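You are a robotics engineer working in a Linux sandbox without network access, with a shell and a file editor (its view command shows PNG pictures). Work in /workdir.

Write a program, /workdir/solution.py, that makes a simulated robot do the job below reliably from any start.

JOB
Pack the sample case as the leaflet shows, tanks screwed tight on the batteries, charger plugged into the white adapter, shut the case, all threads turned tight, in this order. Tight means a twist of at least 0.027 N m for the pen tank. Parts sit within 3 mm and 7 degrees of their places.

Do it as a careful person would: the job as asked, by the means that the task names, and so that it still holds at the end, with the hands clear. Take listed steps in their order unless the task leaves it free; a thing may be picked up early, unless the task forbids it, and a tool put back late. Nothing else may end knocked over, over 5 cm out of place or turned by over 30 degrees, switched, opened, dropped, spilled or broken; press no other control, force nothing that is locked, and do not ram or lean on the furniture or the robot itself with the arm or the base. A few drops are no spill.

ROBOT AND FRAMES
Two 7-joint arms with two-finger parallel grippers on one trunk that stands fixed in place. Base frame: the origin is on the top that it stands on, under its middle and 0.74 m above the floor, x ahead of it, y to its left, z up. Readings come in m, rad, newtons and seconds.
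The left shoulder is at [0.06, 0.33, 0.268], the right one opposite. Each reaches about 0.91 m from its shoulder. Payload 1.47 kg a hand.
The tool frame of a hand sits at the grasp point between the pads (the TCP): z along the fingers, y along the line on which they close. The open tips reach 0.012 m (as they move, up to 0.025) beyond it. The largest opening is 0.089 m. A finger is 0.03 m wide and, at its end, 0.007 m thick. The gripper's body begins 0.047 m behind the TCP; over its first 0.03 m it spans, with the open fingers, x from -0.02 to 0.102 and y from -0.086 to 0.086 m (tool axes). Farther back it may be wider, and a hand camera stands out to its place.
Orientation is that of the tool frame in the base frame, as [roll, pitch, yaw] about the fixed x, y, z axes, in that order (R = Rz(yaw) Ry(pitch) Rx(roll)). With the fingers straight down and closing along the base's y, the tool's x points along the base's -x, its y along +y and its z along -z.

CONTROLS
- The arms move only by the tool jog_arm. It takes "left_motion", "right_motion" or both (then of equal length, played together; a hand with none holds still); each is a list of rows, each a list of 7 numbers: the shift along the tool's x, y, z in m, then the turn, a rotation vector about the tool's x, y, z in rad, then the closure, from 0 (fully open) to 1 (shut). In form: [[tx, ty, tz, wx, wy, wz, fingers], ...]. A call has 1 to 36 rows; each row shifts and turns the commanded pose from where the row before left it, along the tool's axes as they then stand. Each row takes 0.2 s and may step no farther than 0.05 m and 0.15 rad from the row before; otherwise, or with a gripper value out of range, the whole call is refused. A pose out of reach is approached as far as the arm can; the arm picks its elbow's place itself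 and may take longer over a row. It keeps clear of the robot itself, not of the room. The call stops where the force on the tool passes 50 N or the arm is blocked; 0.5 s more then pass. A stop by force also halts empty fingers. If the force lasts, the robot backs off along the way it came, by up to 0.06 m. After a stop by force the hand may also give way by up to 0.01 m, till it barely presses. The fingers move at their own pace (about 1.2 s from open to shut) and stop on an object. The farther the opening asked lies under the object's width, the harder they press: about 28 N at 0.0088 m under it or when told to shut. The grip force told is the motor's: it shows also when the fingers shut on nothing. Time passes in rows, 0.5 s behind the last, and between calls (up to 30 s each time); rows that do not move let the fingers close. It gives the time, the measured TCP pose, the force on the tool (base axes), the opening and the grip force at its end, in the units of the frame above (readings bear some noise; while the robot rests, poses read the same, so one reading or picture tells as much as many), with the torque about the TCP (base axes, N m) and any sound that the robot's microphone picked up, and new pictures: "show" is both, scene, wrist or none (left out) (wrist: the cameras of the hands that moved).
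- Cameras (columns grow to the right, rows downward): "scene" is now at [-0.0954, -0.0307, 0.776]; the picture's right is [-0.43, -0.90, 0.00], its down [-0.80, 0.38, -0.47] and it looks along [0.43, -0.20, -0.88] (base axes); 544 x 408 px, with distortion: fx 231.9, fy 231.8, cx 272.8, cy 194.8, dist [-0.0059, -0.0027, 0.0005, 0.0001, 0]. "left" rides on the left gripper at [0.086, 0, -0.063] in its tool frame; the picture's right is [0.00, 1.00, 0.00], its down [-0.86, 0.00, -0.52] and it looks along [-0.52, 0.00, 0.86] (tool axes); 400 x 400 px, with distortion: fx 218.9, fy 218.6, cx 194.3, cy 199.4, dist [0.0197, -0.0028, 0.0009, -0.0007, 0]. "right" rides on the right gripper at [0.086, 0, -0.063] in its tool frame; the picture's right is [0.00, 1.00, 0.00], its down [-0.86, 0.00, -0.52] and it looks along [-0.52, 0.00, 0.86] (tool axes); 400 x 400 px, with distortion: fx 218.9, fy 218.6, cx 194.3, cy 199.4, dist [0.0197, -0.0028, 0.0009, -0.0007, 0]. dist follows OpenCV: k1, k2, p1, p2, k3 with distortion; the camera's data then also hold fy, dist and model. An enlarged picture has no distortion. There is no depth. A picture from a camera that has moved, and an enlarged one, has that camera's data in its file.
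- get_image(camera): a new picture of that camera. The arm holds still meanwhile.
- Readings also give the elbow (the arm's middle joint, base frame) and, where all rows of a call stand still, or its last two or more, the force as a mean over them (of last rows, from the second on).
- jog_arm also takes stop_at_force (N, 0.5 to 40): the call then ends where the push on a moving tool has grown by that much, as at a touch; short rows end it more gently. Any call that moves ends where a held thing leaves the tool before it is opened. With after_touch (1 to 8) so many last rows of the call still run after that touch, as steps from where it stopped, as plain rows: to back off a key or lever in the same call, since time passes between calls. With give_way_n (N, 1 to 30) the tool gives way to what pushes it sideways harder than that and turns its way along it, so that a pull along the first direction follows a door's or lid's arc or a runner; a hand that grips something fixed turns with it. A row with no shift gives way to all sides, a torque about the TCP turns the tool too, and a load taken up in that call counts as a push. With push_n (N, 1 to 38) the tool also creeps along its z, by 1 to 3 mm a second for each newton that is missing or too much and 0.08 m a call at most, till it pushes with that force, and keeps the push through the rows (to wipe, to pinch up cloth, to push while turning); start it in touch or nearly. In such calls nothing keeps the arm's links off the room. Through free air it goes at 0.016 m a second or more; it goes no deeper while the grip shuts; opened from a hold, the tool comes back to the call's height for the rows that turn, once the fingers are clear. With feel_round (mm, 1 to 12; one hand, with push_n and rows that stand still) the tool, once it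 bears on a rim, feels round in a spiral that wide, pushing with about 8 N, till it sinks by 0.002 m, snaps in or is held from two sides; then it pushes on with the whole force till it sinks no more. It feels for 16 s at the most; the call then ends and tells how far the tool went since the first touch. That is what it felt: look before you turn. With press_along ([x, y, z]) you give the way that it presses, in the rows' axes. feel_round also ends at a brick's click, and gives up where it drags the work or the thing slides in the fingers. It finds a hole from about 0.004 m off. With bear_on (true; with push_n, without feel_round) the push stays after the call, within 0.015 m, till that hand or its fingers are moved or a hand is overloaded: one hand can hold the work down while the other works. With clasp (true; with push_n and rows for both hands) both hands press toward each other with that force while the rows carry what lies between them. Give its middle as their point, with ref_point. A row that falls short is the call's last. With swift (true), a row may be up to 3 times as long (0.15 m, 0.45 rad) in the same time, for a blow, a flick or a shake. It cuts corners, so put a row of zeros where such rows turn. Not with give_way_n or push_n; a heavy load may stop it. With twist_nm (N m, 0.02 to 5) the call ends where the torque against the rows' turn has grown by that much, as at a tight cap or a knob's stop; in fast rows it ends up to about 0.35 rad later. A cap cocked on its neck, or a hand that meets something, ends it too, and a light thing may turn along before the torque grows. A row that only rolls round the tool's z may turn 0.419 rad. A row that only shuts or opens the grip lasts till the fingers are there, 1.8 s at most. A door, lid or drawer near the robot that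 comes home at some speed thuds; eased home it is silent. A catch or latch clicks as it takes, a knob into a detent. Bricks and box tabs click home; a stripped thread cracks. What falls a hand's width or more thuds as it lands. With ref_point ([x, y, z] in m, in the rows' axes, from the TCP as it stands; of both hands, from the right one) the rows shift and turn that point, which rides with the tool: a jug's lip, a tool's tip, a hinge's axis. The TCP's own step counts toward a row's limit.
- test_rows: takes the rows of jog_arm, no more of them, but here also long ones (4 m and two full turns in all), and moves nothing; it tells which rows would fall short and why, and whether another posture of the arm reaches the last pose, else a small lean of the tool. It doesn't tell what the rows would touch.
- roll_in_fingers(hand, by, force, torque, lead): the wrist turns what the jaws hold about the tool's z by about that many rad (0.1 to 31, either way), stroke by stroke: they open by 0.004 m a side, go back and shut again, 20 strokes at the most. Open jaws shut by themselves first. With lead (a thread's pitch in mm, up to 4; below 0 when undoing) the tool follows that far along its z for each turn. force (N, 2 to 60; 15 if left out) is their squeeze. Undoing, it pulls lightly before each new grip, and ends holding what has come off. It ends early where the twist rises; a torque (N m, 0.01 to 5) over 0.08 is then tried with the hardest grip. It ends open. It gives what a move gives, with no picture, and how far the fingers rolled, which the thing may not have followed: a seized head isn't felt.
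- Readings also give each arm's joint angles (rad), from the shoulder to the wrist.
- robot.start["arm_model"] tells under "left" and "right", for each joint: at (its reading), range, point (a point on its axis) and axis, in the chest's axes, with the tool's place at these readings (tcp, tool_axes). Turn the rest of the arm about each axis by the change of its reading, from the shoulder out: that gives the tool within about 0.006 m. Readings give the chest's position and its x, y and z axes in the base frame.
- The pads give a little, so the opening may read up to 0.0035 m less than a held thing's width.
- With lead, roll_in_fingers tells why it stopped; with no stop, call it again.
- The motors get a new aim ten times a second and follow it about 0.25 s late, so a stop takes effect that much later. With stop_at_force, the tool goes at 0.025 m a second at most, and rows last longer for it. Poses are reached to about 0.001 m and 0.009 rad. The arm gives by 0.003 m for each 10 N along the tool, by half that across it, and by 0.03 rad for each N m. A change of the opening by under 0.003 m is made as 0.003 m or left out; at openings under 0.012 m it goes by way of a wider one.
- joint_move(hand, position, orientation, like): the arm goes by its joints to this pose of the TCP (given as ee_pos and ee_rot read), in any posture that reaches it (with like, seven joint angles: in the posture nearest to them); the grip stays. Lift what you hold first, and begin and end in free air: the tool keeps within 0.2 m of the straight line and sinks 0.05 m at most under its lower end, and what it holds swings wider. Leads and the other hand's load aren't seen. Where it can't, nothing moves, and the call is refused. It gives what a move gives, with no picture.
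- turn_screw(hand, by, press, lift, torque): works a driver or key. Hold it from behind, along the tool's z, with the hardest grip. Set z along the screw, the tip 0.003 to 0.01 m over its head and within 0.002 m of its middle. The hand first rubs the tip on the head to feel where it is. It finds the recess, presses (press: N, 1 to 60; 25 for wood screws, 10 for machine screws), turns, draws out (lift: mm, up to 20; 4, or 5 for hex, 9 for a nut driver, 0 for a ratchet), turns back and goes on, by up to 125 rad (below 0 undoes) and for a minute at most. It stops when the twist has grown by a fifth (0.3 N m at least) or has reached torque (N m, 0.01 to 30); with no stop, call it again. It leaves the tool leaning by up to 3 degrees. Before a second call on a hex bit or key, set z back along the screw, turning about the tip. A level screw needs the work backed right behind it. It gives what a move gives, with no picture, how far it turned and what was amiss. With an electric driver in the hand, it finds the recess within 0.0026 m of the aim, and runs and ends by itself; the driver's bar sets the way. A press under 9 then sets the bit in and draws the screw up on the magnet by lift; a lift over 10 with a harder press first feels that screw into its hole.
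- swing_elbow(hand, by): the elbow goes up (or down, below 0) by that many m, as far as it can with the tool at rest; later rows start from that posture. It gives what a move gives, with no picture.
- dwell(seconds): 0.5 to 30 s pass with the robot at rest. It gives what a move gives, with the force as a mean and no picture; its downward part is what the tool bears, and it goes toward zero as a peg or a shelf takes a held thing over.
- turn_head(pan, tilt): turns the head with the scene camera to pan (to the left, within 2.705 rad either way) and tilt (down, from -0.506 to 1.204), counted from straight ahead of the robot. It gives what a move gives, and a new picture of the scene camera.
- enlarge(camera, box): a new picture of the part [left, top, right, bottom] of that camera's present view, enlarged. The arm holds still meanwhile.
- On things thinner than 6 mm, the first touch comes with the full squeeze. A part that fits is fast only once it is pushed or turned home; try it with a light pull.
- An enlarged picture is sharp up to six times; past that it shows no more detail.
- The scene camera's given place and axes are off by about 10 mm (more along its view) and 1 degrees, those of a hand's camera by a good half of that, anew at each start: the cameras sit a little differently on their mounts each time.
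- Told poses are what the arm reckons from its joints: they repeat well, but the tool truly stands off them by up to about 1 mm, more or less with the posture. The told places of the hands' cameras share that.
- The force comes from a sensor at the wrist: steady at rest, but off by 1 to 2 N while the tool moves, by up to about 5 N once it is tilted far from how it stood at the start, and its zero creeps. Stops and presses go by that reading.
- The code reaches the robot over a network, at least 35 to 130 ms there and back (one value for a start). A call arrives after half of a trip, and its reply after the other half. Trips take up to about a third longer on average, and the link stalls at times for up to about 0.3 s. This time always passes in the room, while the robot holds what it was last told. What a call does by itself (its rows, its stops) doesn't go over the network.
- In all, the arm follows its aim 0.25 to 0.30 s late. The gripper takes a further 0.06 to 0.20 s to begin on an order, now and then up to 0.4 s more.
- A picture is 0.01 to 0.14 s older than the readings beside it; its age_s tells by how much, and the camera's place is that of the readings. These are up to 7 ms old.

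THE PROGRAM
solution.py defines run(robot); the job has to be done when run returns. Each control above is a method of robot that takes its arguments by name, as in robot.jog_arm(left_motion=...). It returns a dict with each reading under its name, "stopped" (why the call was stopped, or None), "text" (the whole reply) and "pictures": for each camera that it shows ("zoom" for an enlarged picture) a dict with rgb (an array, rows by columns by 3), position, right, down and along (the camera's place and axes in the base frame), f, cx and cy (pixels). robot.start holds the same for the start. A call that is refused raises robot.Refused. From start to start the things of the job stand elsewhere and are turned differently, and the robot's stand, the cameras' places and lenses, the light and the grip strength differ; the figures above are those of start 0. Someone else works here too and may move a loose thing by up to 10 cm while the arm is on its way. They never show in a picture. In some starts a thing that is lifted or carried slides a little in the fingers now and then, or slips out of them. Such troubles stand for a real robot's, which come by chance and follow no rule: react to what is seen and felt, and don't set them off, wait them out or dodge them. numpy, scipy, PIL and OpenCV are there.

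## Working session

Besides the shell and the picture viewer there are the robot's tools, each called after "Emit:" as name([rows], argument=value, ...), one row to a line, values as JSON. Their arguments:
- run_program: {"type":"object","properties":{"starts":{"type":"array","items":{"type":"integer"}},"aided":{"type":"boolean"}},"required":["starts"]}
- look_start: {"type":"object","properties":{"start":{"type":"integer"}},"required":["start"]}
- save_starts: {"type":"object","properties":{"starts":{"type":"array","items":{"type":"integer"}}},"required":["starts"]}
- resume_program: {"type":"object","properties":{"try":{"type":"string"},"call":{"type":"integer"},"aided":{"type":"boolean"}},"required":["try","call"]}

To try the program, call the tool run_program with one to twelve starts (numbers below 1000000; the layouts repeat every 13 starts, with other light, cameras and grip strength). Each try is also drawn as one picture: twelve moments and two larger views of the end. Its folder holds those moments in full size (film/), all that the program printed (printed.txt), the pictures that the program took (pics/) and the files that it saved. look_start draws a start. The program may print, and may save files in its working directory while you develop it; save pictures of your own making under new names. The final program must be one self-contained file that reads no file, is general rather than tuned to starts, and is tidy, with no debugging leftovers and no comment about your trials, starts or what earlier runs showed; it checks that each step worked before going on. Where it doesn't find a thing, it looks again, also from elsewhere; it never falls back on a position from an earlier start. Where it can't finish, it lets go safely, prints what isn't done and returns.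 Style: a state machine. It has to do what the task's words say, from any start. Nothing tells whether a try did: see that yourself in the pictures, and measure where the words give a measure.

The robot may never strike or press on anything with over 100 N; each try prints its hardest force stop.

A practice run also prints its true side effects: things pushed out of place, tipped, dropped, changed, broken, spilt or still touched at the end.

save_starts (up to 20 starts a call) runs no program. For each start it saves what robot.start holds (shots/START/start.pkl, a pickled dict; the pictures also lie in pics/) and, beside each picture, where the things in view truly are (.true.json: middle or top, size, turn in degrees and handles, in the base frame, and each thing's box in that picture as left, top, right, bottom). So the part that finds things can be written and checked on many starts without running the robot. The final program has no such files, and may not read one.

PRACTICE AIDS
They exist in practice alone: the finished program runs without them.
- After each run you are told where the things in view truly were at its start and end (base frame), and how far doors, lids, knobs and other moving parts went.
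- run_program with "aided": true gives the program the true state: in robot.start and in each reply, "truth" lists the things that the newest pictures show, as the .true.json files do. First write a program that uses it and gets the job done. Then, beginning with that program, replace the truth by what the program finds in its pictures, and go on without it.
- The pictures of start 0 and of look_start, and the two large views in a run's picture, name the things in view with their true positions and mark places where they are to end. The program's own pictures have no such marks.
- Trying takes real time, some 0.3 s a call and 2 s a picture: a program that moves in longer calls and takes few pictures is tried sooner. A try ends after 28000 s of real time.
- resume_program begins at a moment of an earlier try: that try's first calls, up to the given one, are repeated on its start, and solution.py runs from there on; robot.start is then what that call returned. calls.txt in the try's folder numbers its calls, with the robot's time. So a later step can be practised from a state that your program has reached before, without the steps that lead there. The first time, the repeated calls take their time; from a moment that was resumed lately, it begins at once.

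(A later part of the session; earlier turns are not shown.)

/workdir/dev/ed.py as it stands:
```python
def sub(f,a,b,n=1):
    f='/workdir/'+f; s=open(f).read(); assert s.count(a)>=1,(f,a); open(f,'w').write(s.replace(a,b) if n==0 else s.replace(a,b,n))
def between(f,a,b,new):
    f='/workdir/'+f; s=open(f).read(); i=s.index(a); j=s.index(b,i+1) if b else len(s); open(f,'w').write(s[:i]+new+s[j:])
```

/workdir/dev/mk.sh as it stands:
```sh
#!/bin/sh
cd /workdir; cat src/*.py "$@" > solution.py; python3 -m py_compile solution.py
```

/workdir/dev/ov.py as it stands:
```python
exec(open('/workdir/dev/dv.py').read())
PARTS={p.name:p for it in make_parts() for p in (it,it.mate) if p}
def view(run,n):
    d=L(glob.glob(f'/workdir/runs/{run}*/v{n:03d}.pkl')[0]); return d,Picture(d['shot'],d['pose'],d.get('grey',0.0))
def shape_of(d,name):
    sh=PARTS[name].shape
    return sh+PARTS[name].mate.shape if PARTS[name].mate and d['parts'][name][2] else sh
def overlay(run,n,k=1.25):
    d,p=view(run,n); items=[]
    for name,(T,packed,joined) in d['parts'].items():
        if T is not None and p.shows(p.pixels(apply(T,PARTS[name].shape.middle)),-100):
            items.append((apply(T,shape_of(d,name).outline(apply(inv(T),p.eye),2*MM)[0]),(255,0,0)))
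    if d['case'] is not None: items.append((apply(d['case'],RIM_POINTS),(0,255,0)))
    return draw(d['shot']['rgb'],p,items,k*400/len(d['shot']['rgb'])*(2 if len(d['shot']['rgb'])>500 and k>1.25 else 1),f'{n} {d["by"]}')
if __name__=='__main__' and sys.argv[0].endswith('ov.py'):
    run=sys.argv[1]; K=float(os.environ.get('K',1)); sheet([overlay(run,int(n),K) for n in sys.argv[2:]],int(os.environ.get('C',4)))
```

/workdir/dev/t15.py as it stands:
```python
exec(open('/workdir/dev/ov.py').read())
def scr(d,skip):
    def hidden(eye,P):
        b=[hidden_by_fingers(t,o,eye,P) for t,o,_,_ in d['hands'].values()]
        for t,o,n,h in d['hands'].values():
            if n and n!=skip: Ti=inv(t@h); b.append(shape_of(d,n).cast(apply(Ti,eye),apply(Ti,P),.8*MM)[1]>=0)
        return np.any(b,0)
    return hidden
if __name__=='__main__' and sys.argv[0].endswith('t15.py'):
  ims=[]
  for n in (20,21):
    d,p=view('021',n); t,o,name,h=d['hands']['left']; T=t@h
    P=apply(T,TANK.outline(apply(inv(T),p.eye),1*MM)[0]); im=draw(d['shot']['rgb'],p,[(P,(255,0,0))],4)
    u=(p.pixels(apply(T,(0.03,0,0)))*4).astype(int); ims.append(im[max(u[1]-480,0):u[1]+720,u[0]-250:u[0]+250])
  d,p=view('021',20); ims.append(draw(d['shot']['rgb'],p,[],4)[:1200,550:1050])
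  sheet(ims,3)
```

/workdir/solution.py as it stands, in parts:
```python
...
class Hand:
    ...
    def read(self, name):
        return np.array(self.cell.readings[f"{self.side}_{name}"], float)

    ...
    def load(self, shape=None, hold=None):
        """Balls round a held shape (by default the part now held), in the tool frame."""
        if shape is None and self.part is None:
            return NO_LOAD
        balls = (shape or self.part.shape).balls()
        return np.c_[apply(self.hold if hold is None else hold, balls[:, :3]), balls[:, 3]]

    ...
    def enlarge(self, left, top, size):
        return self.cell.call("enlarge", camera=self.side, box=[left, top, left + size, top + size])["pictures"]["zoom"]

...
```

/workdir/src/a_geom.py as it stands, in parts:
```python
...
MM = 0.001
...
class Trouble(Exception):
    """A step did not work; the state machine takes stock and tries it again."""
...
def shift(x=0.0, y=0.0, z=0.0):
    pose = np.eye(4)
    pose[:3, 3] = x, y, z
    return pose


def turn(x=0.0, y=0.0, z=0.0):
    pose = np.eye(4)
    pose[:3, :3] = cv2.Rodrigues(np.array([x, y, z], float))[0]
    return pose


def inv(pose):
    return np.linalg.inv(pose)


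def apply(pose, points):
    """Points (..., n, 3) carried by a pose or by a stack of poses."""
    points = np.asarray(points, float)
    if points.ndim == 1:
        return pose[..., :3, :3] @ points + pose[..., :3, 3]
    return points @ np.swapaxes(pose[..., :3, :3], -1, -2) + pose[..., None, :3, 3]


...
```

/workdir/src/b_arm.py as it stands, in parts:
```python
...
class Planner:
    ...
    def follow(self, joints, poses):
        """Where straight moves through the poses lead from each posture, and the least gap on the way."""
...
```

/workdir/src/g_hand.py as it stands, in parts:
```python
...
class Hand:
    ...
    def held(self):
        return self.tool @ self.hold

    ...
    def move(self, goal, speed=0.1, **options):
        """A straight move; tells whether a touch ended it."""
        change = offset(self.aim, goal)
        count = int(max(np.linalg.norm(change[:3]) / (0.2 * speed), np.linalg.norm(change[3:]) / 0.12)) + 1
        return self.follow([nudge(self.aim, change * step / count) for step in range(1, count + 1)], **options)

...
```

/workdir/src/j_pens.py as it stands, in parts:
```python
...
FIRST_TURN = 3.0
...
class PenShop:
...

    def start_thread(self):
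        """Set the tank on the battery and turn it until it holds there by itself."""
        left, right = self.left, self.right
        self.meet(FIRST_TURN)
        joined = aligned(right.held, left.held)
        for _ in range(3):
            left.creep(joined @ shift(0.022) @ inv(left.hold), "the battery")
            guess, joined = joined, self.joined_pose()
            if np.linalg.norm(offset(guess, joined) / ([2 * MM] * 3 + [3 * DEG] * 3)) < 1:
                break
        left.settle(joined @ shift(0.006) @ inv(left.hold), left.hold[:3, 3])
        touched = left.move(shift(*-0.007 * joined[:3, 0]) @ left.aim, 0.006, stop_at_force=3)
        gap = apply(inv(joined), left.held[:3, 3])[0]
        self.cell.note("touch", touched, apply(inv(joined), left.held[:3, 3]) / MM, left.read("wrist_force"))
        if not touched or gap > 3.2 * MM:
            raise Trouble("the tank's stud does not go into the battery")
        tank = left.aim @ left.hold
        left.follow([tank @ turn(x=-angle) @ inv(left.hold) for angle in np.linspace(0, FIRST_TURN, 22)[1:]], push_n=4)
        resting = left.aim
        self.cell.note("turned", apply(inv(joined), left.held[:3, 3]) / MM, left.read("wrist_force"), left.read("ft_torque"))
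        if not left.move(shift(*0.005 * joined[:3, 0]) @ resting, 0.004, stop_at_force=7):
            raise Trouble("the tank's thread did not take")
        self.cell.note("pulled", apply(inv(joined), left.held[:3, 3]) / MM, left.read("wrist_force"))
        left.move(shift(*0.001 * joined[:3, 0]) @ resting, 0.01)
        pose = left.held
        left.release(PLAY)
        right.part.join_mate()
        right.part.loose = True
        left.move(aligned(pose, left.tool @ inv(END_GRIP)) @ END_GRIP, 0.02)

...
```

View /workdir/pics/m1.png

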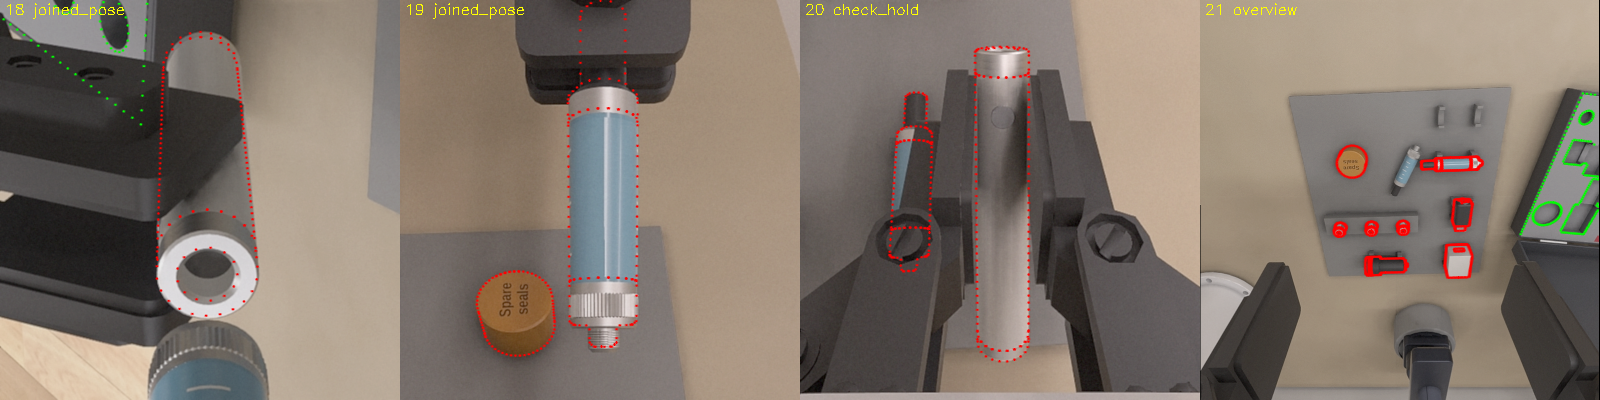

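```bash
cd /workdir && cat old/src1/i_pens.py | sed -n 40,120p; cat dev/e5.py; tail -30 runs/016_start*/printed.txt | cut -c1-260; ls runs/022_start3 | grep -v pkl
```

```text
        left, right, tank = self.left, self.right, self.right.part
        self.present()
        left.open_to(0.04)
        self.line_up(right.held @ END_GRIP, 0.03)
        left.move(right.held @ END_GRIP @ shift(z=-0.005))
        pose, share = self.sight(left, left.look(self.cell.corners(tank, right.held), 0.008), TANK, right.held)
        pose = aligned(pose, right.held)
        left.open_to(0.017)
        left.settle(pose @ END_GRIP, apply(inv(END_GRIP), (0.05, 0, 0)))
        left.open_to(0)
        self.cell.note("left grip", left.opening / MM, left.read("wrist_force"), right.read("wrist_force"))
        left.part, left.hold, right.part = tank, inv(left.tool) @ pose, None
        left.hold[1, 3] = 0
        right.open_to(0.03)
        right.move(right.aim @ shift(z=-0.04))
        self.cell.measure_held(left, left.look(self.cell.corners(tank, left.held), 0.008))
        self.cell.note("hold", offset(inv(END_GRIP), aligned(left.hold, inv(END_GRIP))) * 1000)

    def misfit(self):
        """The nudge about its shoulder that would set the tank squarely on the battery, as both cameras see it."""
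        left, right = self.left, self.right
        axis, weights, sums = right.held[:3, 0], np.zeros((6, 6)), np.zeros(6)
        span = np.vstack([apply(right.held, [(-0.03, 0, 0)]), self.cell.corners(left.part, left.held)])
        for hand in (left, right):
            picture = hand.look(span, 0.008)
            (battery, first), (tank, second) = (self.sight(hand, picture, holder.part.shape, holder.held) for holder in (right, left))
            sideways = unit(np.cross(axis, tank[:3, 3] - picture.eye))
            weight = np.eye(6)
            weight[:3, :3] += 30 * np.outer(sideways, sideways)
            weight[3:, 3:] += 30 * np.outer(np.cross(axis, sideways), np.cross(axis, sideways))
            change = np.r_[battery[:3, 3] - tank[:3, 3], np.cross(tank[:3, 0], battery[:3, 0])]
            self.cell.note("sees", hand.side, change[:3] @ right.held[:3, :3] / MM, change[3:] @ right.held[:3, :3] / DEG)
            weights, sums = weights + weight, sums + weight @ change
        return np.linalg.solve(weights, sums)

    def screw(self):
        left, right = self.left, self.right
        self.present()
        tool = right.held @ END_GRIP
        self.line_up(tool, 0.03)
        left.settle(aligned(right.held, left.held) @ shift(0.008) @ inv(left.hold), left.hold[:3, 3])
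        joined = nudge(left.held, self.misfit())
        left.settle(joined @ shift(0.006) @ inv(left.hold), left.hold[:3, 3])
        self.misfit()
        gap = lambda: offset(joined, left.held)[:3] @ joined[:3, :3] / MM
        left.glide(left.aim @ shift(z=0.006), 0.006, stop_at_force=3)
        self.cell.note("touch", gap(), left.read("wrist_force"))
        self.misfit()
        left.jog([(0, 0, 0, 0, 0, 0.15)] * 20, push_n=4)
        left.aim = left.tool
        self.cell.note("turned", gap(), left.read("wrist_force"), left.read("ft_torque"), self.cell.readings["text"][:300])
        left.move(left.aim @ turn(z=0))
        self.misfit()
        for _ in range(2):
            reply = self.cell.call("roll_in_fingers", hand="left", by=12.0, force=15, torque=0.05, lead=0.7)
            self.cell.note("rolled", gap(), left.read("joint angles")[6], reply["text"][:400], [k for k in reply if k not in self.cell.robot.start])
            right.look(apply(joined, [(-0.015, 0, 0), (0.015, 0, 0)]), 0.008)


def run(robot):
    c=Cell(robot); Lh,Rh=c.hands['left'],c.hands['right']; survey(c); c.park(Rh); h=Lh
    A,C=c.parts['adapter'],c.parts['charger']; _log['job']='adapter'
    c.pick(h,A,A.grips[0]); c.note('open',h.opening/MM)
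    target=shift(.33,.25,.04)@turn(z=-40*DEG)@inv(UPRIGHT); tool=target@inv(h.hold)
    h.reach([[raised(tool,HOVER),tool]]); c.measure_held(h,h.look(c.corners(A,h.held),.01)); tool=target@inv(h.hold)
    h.settle(raised(tool,.004),h.hold[:3,3]); h.glide(raised(h.aim,-.007),.006,stop_at_force=3); c.note('down',offset(target,h.held)*1000)
    A.pose=h.held; h.open_to(.042); h.part=None; h.move(raised(h.aim,HOVER),.06)
    c.measure_resting(h,h.look(c.corners(A,A.pose),.01),A)
    _log['job']='charger'; c.pick(h,C,C.grips[0]); c.note('open',h.opening/MM)
    tool=A.pose@inv(h.hold); h.reach([[raised(tool,.025),tool]])
    p=h.look(np.vstack([c.corners(C,h.held),c.corners(A,A.pose)]),.008); c.measure_held(h,p); c.measure_resting(h,p,A)
    tool=A.pose@inv(h.hold); h.settle(raised(tool,.012),apply(h.hold,(.01,0,0))); h.look(np.vstack([c.corners(C,h.held),c.corners(A,A.pose)]),.008)
    f0=h.read('wrist_force'); F=lambda: h.read('wrist_force')-f0
    for k in range(16):
        h.glide(raised(h.aim,-.0015),.008); c.note(k,offset(A.pose,h.held)[:3]@A.pose[:3,:3]*1000,F())
        if F()[2]>26: break
    h.look(np.vstack([c.corners(C,h.held),c.corners(A,A.pose)]),.008)
    h.move(raised(h.aim,.04),.03); c.note('lifted',F())
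    C.shape=CHARGER+ADAPTER; c.measure_held(h,h.look(c.corners(C,h.held),.008)); c.place(h)
    for t in _log['truth']:
        d=apply(inv(c.case),t['centre'])*1000
        if abs(d[0])<90 and abs(d[1])<125: print(t['name'],d,t.get('yaw'),t.get('tilt'))
    fit v024 sight [-0.02 -0.15 -0.46] [ 0.94 -0.78  1.26] 0.85
    sees left [0.86 3.67 0.44] [-0.01  0.49 -0.92]
    fit v025 sight [-1.07 -0.01 -1.28] [-1.74  0.78 -1.09] 0.75
    fit v025 sight [ 0.18  0.17 -0.41] [ 0.68  0.13 -0.31] 0.83
    sees right [-1.83  0.26 -1.83] [ 0.01  1.71 -0.93]
    rolled [-0.98  1.45  0.01] -0.079 t: 145.6
left_ee_pos: [0.3403, 0.0572, 0.1421]
left_ee_rot: [2.33, 0.564, 0.462]
left_wrist_force: [0.4, -0.1, -0.6]
left_mean force: [0.48, -0.2, -0.72]
left_ft_torque: [-0.12, -0.07, -0.02]
left_grip_width: 0.0149
left_finger_force: 0.0
left_joint angles: [0.115, -0.22, 0.302, 2.738, 1.513, 0.904, -0.079]
left_elbow: [0.0432, 0.3161, 0.5648]
right_ee_pos: [0.3402, -0.0362, 0.102]
right_ee_rot: [ ['left_mean force', 'right_mean force', 'fingers rolled', 'strokes']
    [89] stop roll_in_fingers: the twist at the wrist rose to the torque asked for
    rolled [-1.74  1.22 -0.12] 0.218 t: 159.1
left_ee_pos: [0.3407, 0.0569, 0.1412]
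left_ee_rot: [2.508, 0.772, 0.747]
left_wrist_force: [0.5, -0.1, -0.7]
left_mean force: [0.48, -0.04, -0.62]
left_ft_torque: [-0.15, -0.06, -0.04]
left_grip_width: 0.0149
left_finger_force: 0.1
left_joint angles: [0.122, -0.211, 0.288, 2.737, 1.511, 0.908, 0.218]
left_elbow: [0.0461, 0.3169, 0.5649]
right_ee_pos: [0.3402, -0.0362, 0.102]
right_ee_rot: ['left_mean force', 'right_mean force', 'fingers rolled', 'strokes']
calls.txt
film
film.png
log.txt
pics
printed.txt
solution.py
```

```bash
cd /workdir && grep -n -E "touch|turned|sees" runs/016_start*/printed.txt | cut -c1-200; python3 - <<'E'
import pickle,glob,numpy as np
np.set_printoptions(precision=4,suppress=True)
d=pickle.load(open('/workdir/runs/022_start3/v019.pkl','rb')); print(d['hands']['left'][3], d['hands']['right'][3])
E
cat > dev/e7.py <<'E'
np.set_printoptions(precision=2,suppress=True,linewidth=170)
def run(robot):
    def T(r,s):
        P=shift(*r[s+'_ee_pos']); P[:3,:3]=Rotation.from_euler('xyz',r[s+'_ee_rot']).as_matrix(); return P
    r0=robot.start; L0=T(r0,'left'); R0=T(r0,'right'); z=L0[:3,2]
    def show(tag,r):
        print(tag,'L',(T(r,'left')[:3,3]-L0[:3,3])@L0[:3,:3]*1e3,'R',(T(r,'right')[:3,3]-R0[:3,3])@L0[:3,:3]*1e3,'FL',np.array(r['left_wrist_force'])@L0[:3,:3],'FR',np.array(r['right_wrist_force'])@L0[:3,:3],r['left_grip_width'],r.get('heard'),(r['stopped'] or '')[:60])
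    pic=lambda: robot.enlarge(camera='right',box=[150,150,240,240])
    show('start',r0); pic()
    r=robot.jog_arm(left_motion=[[0,0,0,0,0,3/21,1]]*21,push_n=4); show('turned',r); pic()
    r=robot.jog_arm(left_motion=[[0,0,0,0,0,0,1]]*2); show('rest',r)
    for k in range(7):
        r=robot.jog_arm(left_motion=[[0,0,-.001,0,0,0,1]]); show('pull',r)
        if k in(3,6): pic()
E
cat src/a_geom.py dev/e7.py > solution.py; python3 -c "
import json
for n in (86,): print(open('/workdir/runs/022_start3/pics/%03d_zoom.json'%n).read()[:600])"
```

```text
16:    sees left [-11.65  -0.93   0.48] [-0.01  0.91 -2.91]
19:    sees right [-8.47 -1.6  -1.57] [ 0.05  1.52 -1.31]
22:    sees left [-7.92  1.77  0.31] [-0.   -0.05 -1.89]
25:    sees right [-6.56  0.84 -6.56] [0.13 4.68 0.63]
27:    touch [ 2.16  0.55 -0.14] [ 1.3  0.4 -0.2]
30:    sees left [-1.28  0.27  0.07] [ 0.02 -0.16  3.54]
33:    sees right [-2.35  0.32 -2.62] [ 0.03  2.01 -0.73]
34:    turned [-0.36  1.24 -0.11] [1.2 3.7 2. ] [-0.1  -0.03 -0.06] t: 95.4
45:    sees left [0.86 3.67 0.44] [-0.01  0.49 -0.92]
48:    sees right [-1.83  0.26 -1.83] [ 0.01  1.71 -0.93]
[[-0.0092  1.      0.0012 -0.    ]
 [-0.0036  0.0012 -1.      0.0002]
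 [-1.     -0.0092  0.0035  0.0742]
 [ 0.      0.      0.      1.    ]] [[ 0.9058 -0.0001  0.4236  0.0145]
 [-0.0012 -1.      0.0023 -0.0001]
 [ 0.4236 -0.0026 -0.9058  0.0319]
 [ 0.      0.      0.      1.    ]]Traceback (most recent call last):
  File "<string>", line 3, in <module>
    for n in (86,): print(open('/workdir/runs/022_start3/pics/%03d_zoom.json'%n).read()[:600])
                          ~~~~^^^^^^^^^^^^^^^^^^^^^^^^^^^^^^^^^^^^^^^^^^^^^^^^^^
FileNotFoundError: [Errno 2] No such file or directory: '/workdir/runs/022_start3/pics/086_zoom.json'
```

Emit:
resume_program(try="runs/022_start3", call=91)

```text
start 3: the program ran to its end; ended at 138 s after 13 calls; force stops 0; side effects: sc battery white is still touched; sc tank is still touched; picture: runs/023_start3/film.png
truly, at the start (base frame, m): sample case middle [0.281, -0.243, 0.013], turned 84.0 degrees; white pen battery middle [0.332, -0.58, 0.02], turned 152.0 degrees; purple pen battery middle [0.288, -0.557, 0.02], turned 152.0 degrees; tobacco sample bottle middle [0.167, -0.549, 0.02], turned -118.0 degrees; menthol sample bottle middle [0.214, -0.461, 0.02], turned -118.0 degrees; vanilla sample bottle middle [0.143, -0.593, 0.02], turned -118.0 degrees; cherry sample bottle middle [0.19, -0.505, 0.02], turned -118.0 degrees; white mains adapter middle [0.162, -0.039, 0.02], turned 92.0 degrees; car adapter middle [0.153, 0.06, 0.02], turned -178.0 degrees; spare coil middle [0.221, 0.039, 0.02], turned 92.0 degrees; spare coil middle [0.22, 0.079, 0.02], turned 92.0 degrees; spare coil middle [0.218, 0.119, 0.02], turned 92.0 degrees; seal tin middle [0.307, 0.097, 0.014], turned 92.0 degrees; pen tank middle [0.356, -0.013, 0.02], turned -178.0 degrees; pen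 tank middle [0.306, -0.015, 0.02], turned -178.0 degrees; plug-in charger middle [0.236, -0.036, 0.02], turned 92.0 degrees
truly, at the end (base frame, m): sample case middle [0.281, -0.243, 0.013], turned 84.0 degrees; white pen battery middle [0.34, -0.032, 0.077], turned -180.0 degrees; purple pen battery middle [0.288, -0.557, 0.02], turned 152.0 degrees; white mains adapter middle [0.162, -0.039, 0.02], turned 92.0 degrees; car adapter middle [0.153, 0.06, 0.02], turned -178.0 degrees; spare coil middle [0.221, 0.039, 0.02], turned 92.0 degrees; spare coil middle [0.22, 0.079, 0.02], turned 92.0 degrees; spare coil middle [0.218, 0.119, 0.02], turned 92.0 degrees; seal tin middle [0.307, 0.097, 0.014], turned 92.0 degrees; pen tank middle [0.339, 0.026, 0.118], turned 5.0 degrees; pen tank middle [0.306, -0.015, 0.02], turned -178.0 degrees; plug-in charger middle [0.236, -0.036, 0.02], turned 92.0 degrees; parts board middle [0.249, 0.04, 0.009], turned 92.0 degrees; sample case lid middle [0.16, -0.229, 0.112], turned to 100.0 degrees (shut 0.0, open 100.0)
truly, parts that move: sample case lid turns from 0 (shut) to 100 (open) degrees: 100 at the start, 100 to 100 on the way, 100 at the end
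start L [0. 0. 0.] R [0. 0. 0.] FL [-0.4   0.33 -0.13] FR [0.2  0.65 0.82] 0.0088 None stopped in row 6 (left hand): the force on the tool changed 
turned L [0.1  0.01 2.08] R [0.4  0.05 1.86] FL [-0.61  0.37 -4.37] FR [0.51 0.51 4.86] 0.0088 None 
rest L [-0.4   0.2   2.34] R [0.2  0.09 2.14] FL [-0.51  0.47 -3.82] FR [0.31 0.51 4.86] 0.0088 None 
pull L [-0.1  -0.11  1.38] R [0.4  0.   1.22] FL [-1.01  1.11 -2.64] FR [ 0.81 -0.13  3.69] 0.0088 None 
pull L [ 0.   -0.02  0.72] R [ 0.4  -0.26  0.55] FL [-1.01  0.78 -1.65] FR [0.8  0.47 2.64] 0.0088 None 
pull L [0.3  0.35 0.37] R [0.5  0.08 0.06] FL [-1.9   0.19 -0.1 ] FR [1.5  0.68 0.95] 0.0088 None 
pull L [ 0.   -0.22 -0.03] R [ 0.1  -0.3  -0.09] FL [-2.3   0.96  1.41] FR [ 2.   -0.21 -0.4 ] 0.0088 None 
pull L [-0.    0.39 -0.21] R [ 0.3   0.15 -0.39] FL [-2.    0.07  2.86] FR [ 1.59  0.82 -1.87] 0.0088 None 
pull L [ 0.2   0.43 -0.8 ] R [ 0.5   0.16 -1.11] FL [-2.29  0.16  3.78] FR [ 1.99  0.79 -2.87] 0.0088 None 
pull L [ 0.7   0.04 -1.8 ] R [ 0.7   0.13 -2.11] FL [-2.79  0.96  5.07] FR [ 2.49  0.04 -3.89] 0.0088 None
```

```bash
cd /workdir
python3 - <<'E'
exec(open('/workdir/dev/ed.py').read())
between('src/j_pens.py','        touched = left.move','        pose = left.held\n        left.release','''        axis, unloaded = joined[:3, 0], right.read("wrist_force")
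        touched = left.move(shift(*-0.009 * axis) @ left.aim, 0.006, stop_at_force=2.5)
        gap = (left.held[:3, 3] - joined[:3, 3]) @ axis
        self.cell.note("touch", touched, apply(inv(joined), left.held[:3, 3]) / MM, left.read("wrist_force"))
        if not touched or gap > 3.2 * MM:
            raise Trouble("the tank's stud does not go into the battery")
        self.twist(FIRST_TURN, push_n=4)
        pressed = left.aim
        self.cell.note("turned", apply(inv(joined), left.held[:3, 3]) / MM, left.read("wrist_force"), left.read("ft_torque"))
        left.move(shift(*0.006 * axis) @ pressed, 0.01)
        pull = (right.read("wrist_force") - unloaded) @ axis
        self.cell.note("pulled", pull, apply(inv(joined), left.held[:3, 3]) / MM, left.read("wrist_force"))
        left.move(shift(*0.003 * axis) @ pressed, 0.01)
        if pull < 1.2:
            self.twist(-FIRST_TURN)
            raise Trouble("the tank's thread did not take")
''')
sub('src/j_pens.py','    def start_thread(self):','''    def twist(self, angle, **options):
        left = self.left
        left.follow([left.aim @ left.hold @ turn(x=-part) @ inv(left.hold) for part in np.linspace(0, angle, 22)[1:]], **options)

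    def start_thread(self):''')
E
dev/mk.sh dev/probe.py
```

```text
(no output)
```

Emit:
run_program(starts=[3], aided=true)

```text
start 3: the program ran to its end; ended at 738 s after 513 calls; force stops 0; side effects: none; picture: runs/024_start3/film.png
truly, at the start (base frame, m): sample case middle [0.281, -0.243, 0.013], turned 84.0 degrees; white pen battery middle [0.332, -0.58, 0.02], turned 152.0 degrees; purple pen battery middle [0.288, -0.557, 0.02], turned 152.0 degrees; tobacco sample bottle middle [0.167, -0.549, 0.02], turned -118.0 degrees; menthol sample bottle middle [0.214, -0.461, 0.02], turned -118.0 degrees; vanilla sample bottle middle [0.143, -0.593, 0.02], turned -118.0 degrees; cherry sample bottle middle [0.19, -0.505, 0.02], turned -118.0 degrees; white mains adapter middle [0.162, -0.039, 0.02], turned 92.0 degrees; car adapter middle [0.153, 0.06, 0.02], turned -178.0 degrees; spare coil middle [0.221, 0.039, 0.02], turned 92.0 degrees; spare coil middle [0.22, 0.079, 0.02], turned 92.0 degrees; spare coil middle [0.218, 0.119, 0.02], turned 92.0 degrees; seal tin middle [0.307, 0.097, 0.014], turned 92.0 degrees; pen tank middle [0.356, -0.013, 0.02], turned -178.0 degrees; pen tank middle [0.306, -0.015, 0.02], turned -178.0 degrees; plug-in charger middle [0.236, -0.036, 0.02], turned 92.0 degrees
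truly, at the end (base frame, m): sample case middle [0.281, -0.243, 0.013], turned 84.0 degrees; white pen battery middle [0.337, -0.32, 0.025], turned 174.0 degrees; purple pen battery middle [0.305, -0.317, 0.025], turned 174.0 degrees; menthol sample bottle middle [0.214, -0.461, 0.02], turned -118.0 degrees; vanilla sample bottle middle [0.143, -0.593, 0.02], turned -118.0 degrees; cherry sample bottle middle [0.19, -0.505, 0.02], turned -118.0 degrees; white mains adapter middle [0.162, -0.039, 0.02], turned 92.0 degrees; car adapter middle [0.318, -0.166, 0.027], turned 174.0 degrees; spare coil middle [0.221, 0.039, 0.02], turned 92.0 degrees; spare coil middle [0.22, 0.079, 0.02], turned 92.0 degrees; spare coil middle [0.218, 0.119, 0.02], turned 92.0 degrees; seal tin middle [0.307, 0.097, 0.014], turned 92.0 degrees; pen tank middle [0.345, -0.251, 0.025], turned -6.0 degrees; pen tank middle [0.312, -0.248, 0.025], turned -6.0 degrees; plug-in charger middle [0.236, -0.036, 0.02], turned 92.0 degrees; parts board middle [0.225, -0.558, 0.009], turned 62.0 degrees
PLACE: the car adapter does not lie in its pocket
SEARCH: not found: car adapter
SEARCH: not found: car adapter
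SEARCH: not found: car adapter
SEARCH: not found: car adapter
Not done: the car adapter is not packed; the charger is not packed; the red bottle is not packed; the yellow bottle is not packed; the green bottle is not packed; the brown bottle is not packed; the tin is not packed; the coil 1 is not packed; the coil 2 is not packed; the coil 3 is not packed; the case is not shut
```

```bash
cd /workdir && cat runs/024_start3/log.txt | grep -v -E "slid\?|find" | cut -c1-150 | head -220
```

```text
SET_UP  [call 0, t 0, real 0]
SURVEY  [call 15, t 19, real 22]
PICK tank 1 [call 36, t 35, real 64]
    v9 pick tank 1 right 0 1.29
    v10 resting tank 1 0.91 0.87
HAND_OVER tank 1 [call 47, t 74, real 97]
    v11 held tank 1 0.89 0.89 [-0.01 -0.05  0.11 -0.06  0.08  0.12]
    v12 sight tank 1 0.83 [-0.11  0.92 -0.    0.11 -0.    0.23]
    v13 held tank 1 0.93 0.93 [-0.26  0.01  0.1   0.12  0.21  0.05]
PICK white battery [call 66, t 96, real 129]
    v13 pick white battery right 0 1.85
    v14 resting white battery 0.93 0.83
START_THREAD white battery [call 78, t 113, real 153]
    v15 held white battery 0.76 0.76 [ 0.16 -0.03 -0.11  0.11 -0.02 -0.24]
    v16 held tank 1 0.95 0.95 [-0.12  0.02  0.11 -0.26  0.07  0.05]
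    v17 held white battery 0.78 0.78 [-0.    0.01  0.01 -0.03  0.01  0.06]
    v18 sight white battery 0.82 [-0.19  0.32 -0.45  0.18  0.26 -0.99]
    v19 sight tank 1 0.8 [ 0.25  0.24 -0.6   0.88 -0.15  0.24]
    v19 misfit [-21.42   0.37  -0.68] [ 0.   -0.07 -0.45]
    v19 touch True [ 0.68 -0.3  -0.07] [ 0.3  0.2 -0.5]
    v19 turned [-1.26 -1.09  0.13] [-0.5  2.5  1.3] [-0.19 -0.03 -0.07]
    v19 pulled 2.82 [ 1.65 -0.64 -0.09] [-0.3 -2.6 -2. ]
TIGHTEN white battery [call 101, t 143, real 203]
    v19 rolled 12.67 0.01
    v19 rolled 0.02 0.01
PLACE white battery [call 105, t 224, real 307]
    v20 held white battery 0.91 0.91 [ 0.02 -0.04  0.33 -0.1  -0.04  0.22]
    v21 held white battery 0.87 0.87 [ 0.01 -0.01 -0.04 -0.02  0.01  0.04]
    v21 seat white battery [ 0.55  0.31 -0.45] [-0.4 -0.7  1. ]
    v22 seated white battery 0.73 0.82 [ 0.21  0.61 -0.5 ] [-0.14 -0.27  0.07]
PICK tank 2 [call 120, t 242, real 338]
    v22 pick tank 2 right 0 1.17
    v23 resting tank 2 0.93 0.9
HAND_OVER tank 2 [call 131, t 256, real 355]
    v24 held tank 2 0.87 0.87 [-0.06 -0.01  0.11  0.03  0.01 -0.08]
    v25 sight tank 2 0.85 [-0.38  1.14  0.26  0.21 -0.15  0.35]
    v26 held tank 2 0.93 0.93 [-0.45  0.01  0.31  0.16  0.37  0.04]
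PICK purple battery [call 148, t 276, real 383]
    v26 pick purple battery right 0 2.16
    v27 resting purple battery 0.9 0.79
START_THREAD purple battery [call 160, t 295, real 411]
    v28 held purple battery 0.75 0.86 [-3.22 -0.22  3.88 -0.08 -3.38  0.2 ]
    v29 held tank 2 0.65 0.94 [ 0.03  0.05  4.34 -0.31  3.24  0.07]
    v30 held purple battery 0.82 0.82 [ 0.05 -0.02 -0.08  0.03 -0.01 -0.05]
    v31 sight purple battery 0.7 [-1.94 -3.7   5.5   3.84 -0.71  0.79]
    v32 sight tank 2 0.76 [ 0.6   1.06 -1.37  1.78 -0.16  0.18]
    v32 misfit [-18.54  -2.61   6.82] [-0.11 -3.38  2.81]
    v33 held tank 2 0.92 0.92 [-0.04 -0.06  0.03 -0.03  0.05  0.05]
    v34 held purple battery 0.83 0.83 [ 0.03  0.03  0.03 -0.03 -0.    0.02]
    v35 sight purple battery 0.82 [ 1.32 -3.88  5.07  3.54  0.75 -0.93]
    v36 sight tank 2 0.82 [ 0.18  0.68 -0.61  0.98 -0.17  0.16]
    v36 misfit [-22.46  -0.09  -1.49] [ 0.03  0.29 -0.  ]
    v36 touch True [ 2.44 -0.02 -0.34] [0.6 0.  0. ]
    v36 turned [ 0.03  0.18 -0.02] [0.1 3.3 2.2] [-0.07 -0.06 -0.03]
    v36 pulled 2.67 [ 3.48  0.53 -0.65] [ 0.  -3.  -1.5]
TIGHTEN purple battery [call 187, t 324, real 469]
    v37 held purple battery 0.59 0.76 [ 5.5   0.03 -3.56  0.08 -2.07 -0.14]
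    v38 sight purple battery 0.86 [-0.19  0.69 -0.14  0.69 -0.04 -0.01]
    v38 rolled 12.62 0.01
    v38 rolled 0.02 0.01
PLACE purple battery [call 203, t 405, real 593]
    v39 held purple battery 0.91 0.91 [-1.2  -0.04  0.2  -0.04  0.32  0.07]
    v40 held purple battery 0.88 0.88 [ 0.04 -0.14 -0.14 -0.07  0.21  0.13]
    v40 seat purple battery [ 0.05 -0.07 -0.78] [-0.3  0.2  0. ]
    v41 seated purple battery 0.67 0.73 [-0.43 -0.27 -0.49] [ 0.03 -0.32  0.09]
PICK car adapter [call 223, t 428, real 628]
    v41 pick car adapter right 0 2.82
    v42 resting car adapter 0.92 0.88
PLACE car adapter [call 234, t 443, real 645]
    v43 held car adapter 0.91 0.91 [ 0.23 -0.04  0.04 -0.08  0.04  0.19]
    v44 held car adapter 0.85 0.85 [ 0.31 -0.04 -0.21 -0.    0.06  0.03]
    v44 seat car adapter [0.3  0.12 0.01] [ 0.3  0.4 -0.5]
    v45 seated car adapter 0.89 0.8 [ 0.22  1.69 -4.51] [ 1.51  0.64 -0.14]
  TROUBLE the car adapter does not lie in its pocket [call 252]
RECOVER car adapter [call 252, t 468, real 677]
SEARCH car adapter [call 254, t 470, real 679]
  TROUBLE not found: car adapter [call 317]
RECOVER car adapter [call 317, t 532, real 756]
SEARCH car adapter [call 319, t 535, real 758]
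  TROUBLE not found: car adapter [call 382]
RECOVER car adapter [call 382, t 603, real 837]
SEARCH car adapter [call 384, t 606, real 838]
  TROUBLE not found: car adapter [call 447]
RECOVER car adapter [call 447, t 670, real 916]
SEARCH car adapter [call 449, t 672, real 918]
  TROUBLE not found: car adapter [call 512]
    sample case [ -1.39  -1.27 -13.03] 84.0 0
    white pen battery [ 62.6  -71.79  -1.14] 174.0 90
    purple pen battery [ 30.46 -72.25  -1.07] 174.0 90
    car adapter [27.14 79.27  0.86] 174.0 90
    pen tank [63.13 -2.33 -1.18] -6.0 90
    pen tank [30.  -2.9 -1.1] -6.0 90
FINISH car adapter [call 512, t 735, real 994]
```

```bash
cd /workdir && grep -E "v2[89]|v3[07]" runs/024_start3/log.txt | cut -c1-150; K=1.2 C=4 python3 dev/ov.py 024 15 28 29 31 37 38 21 45
```

```text
    v28    slid? 0.86 [-3.22 -0.22  3.88 -0.08 -3.38  0.2 ]
    v28    slid? 0.78 [-5.54 -0.13  6.77 -0.06 -5.94  0.14]
    v28 held purple battery 0.75 0.86 [-3.22 -0.22  3.88 -0.08 -3.38  0.2 ]
    v29    slid? 0.65 [ 0.83  0.09 -1.01 -0.26  0.82  0.02]
    v29    slid? 0.94 [ 0.03  0.05  4.34 -0.31  3.24  0.07]
    v29 held tank 2 0.65 0.94 [ 0.03  0.05  4.34 -0.31  3.24  0.07]
    v30    slid? 0.81 [ 0.05 -0.02 -0.08  0.03 -0.01 -0.05]
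    v30 held purple battery 0.82 0.82 [ 0.05 -0.02 -0.08  0.03 -0.01 -0.05]
    v37    slid? 0.63 [ 1.85  0.04 -2.39  0.07  1.44 -0.15]
    v37    slid? 0.76 [ 5.5   0.03 -3.56  0.08 -2.07 -0.14]
    v37 held purple battery 0.59 0.76 [ 5.5   0.03 -3.56  0.08 -2.07 -0.14]
```

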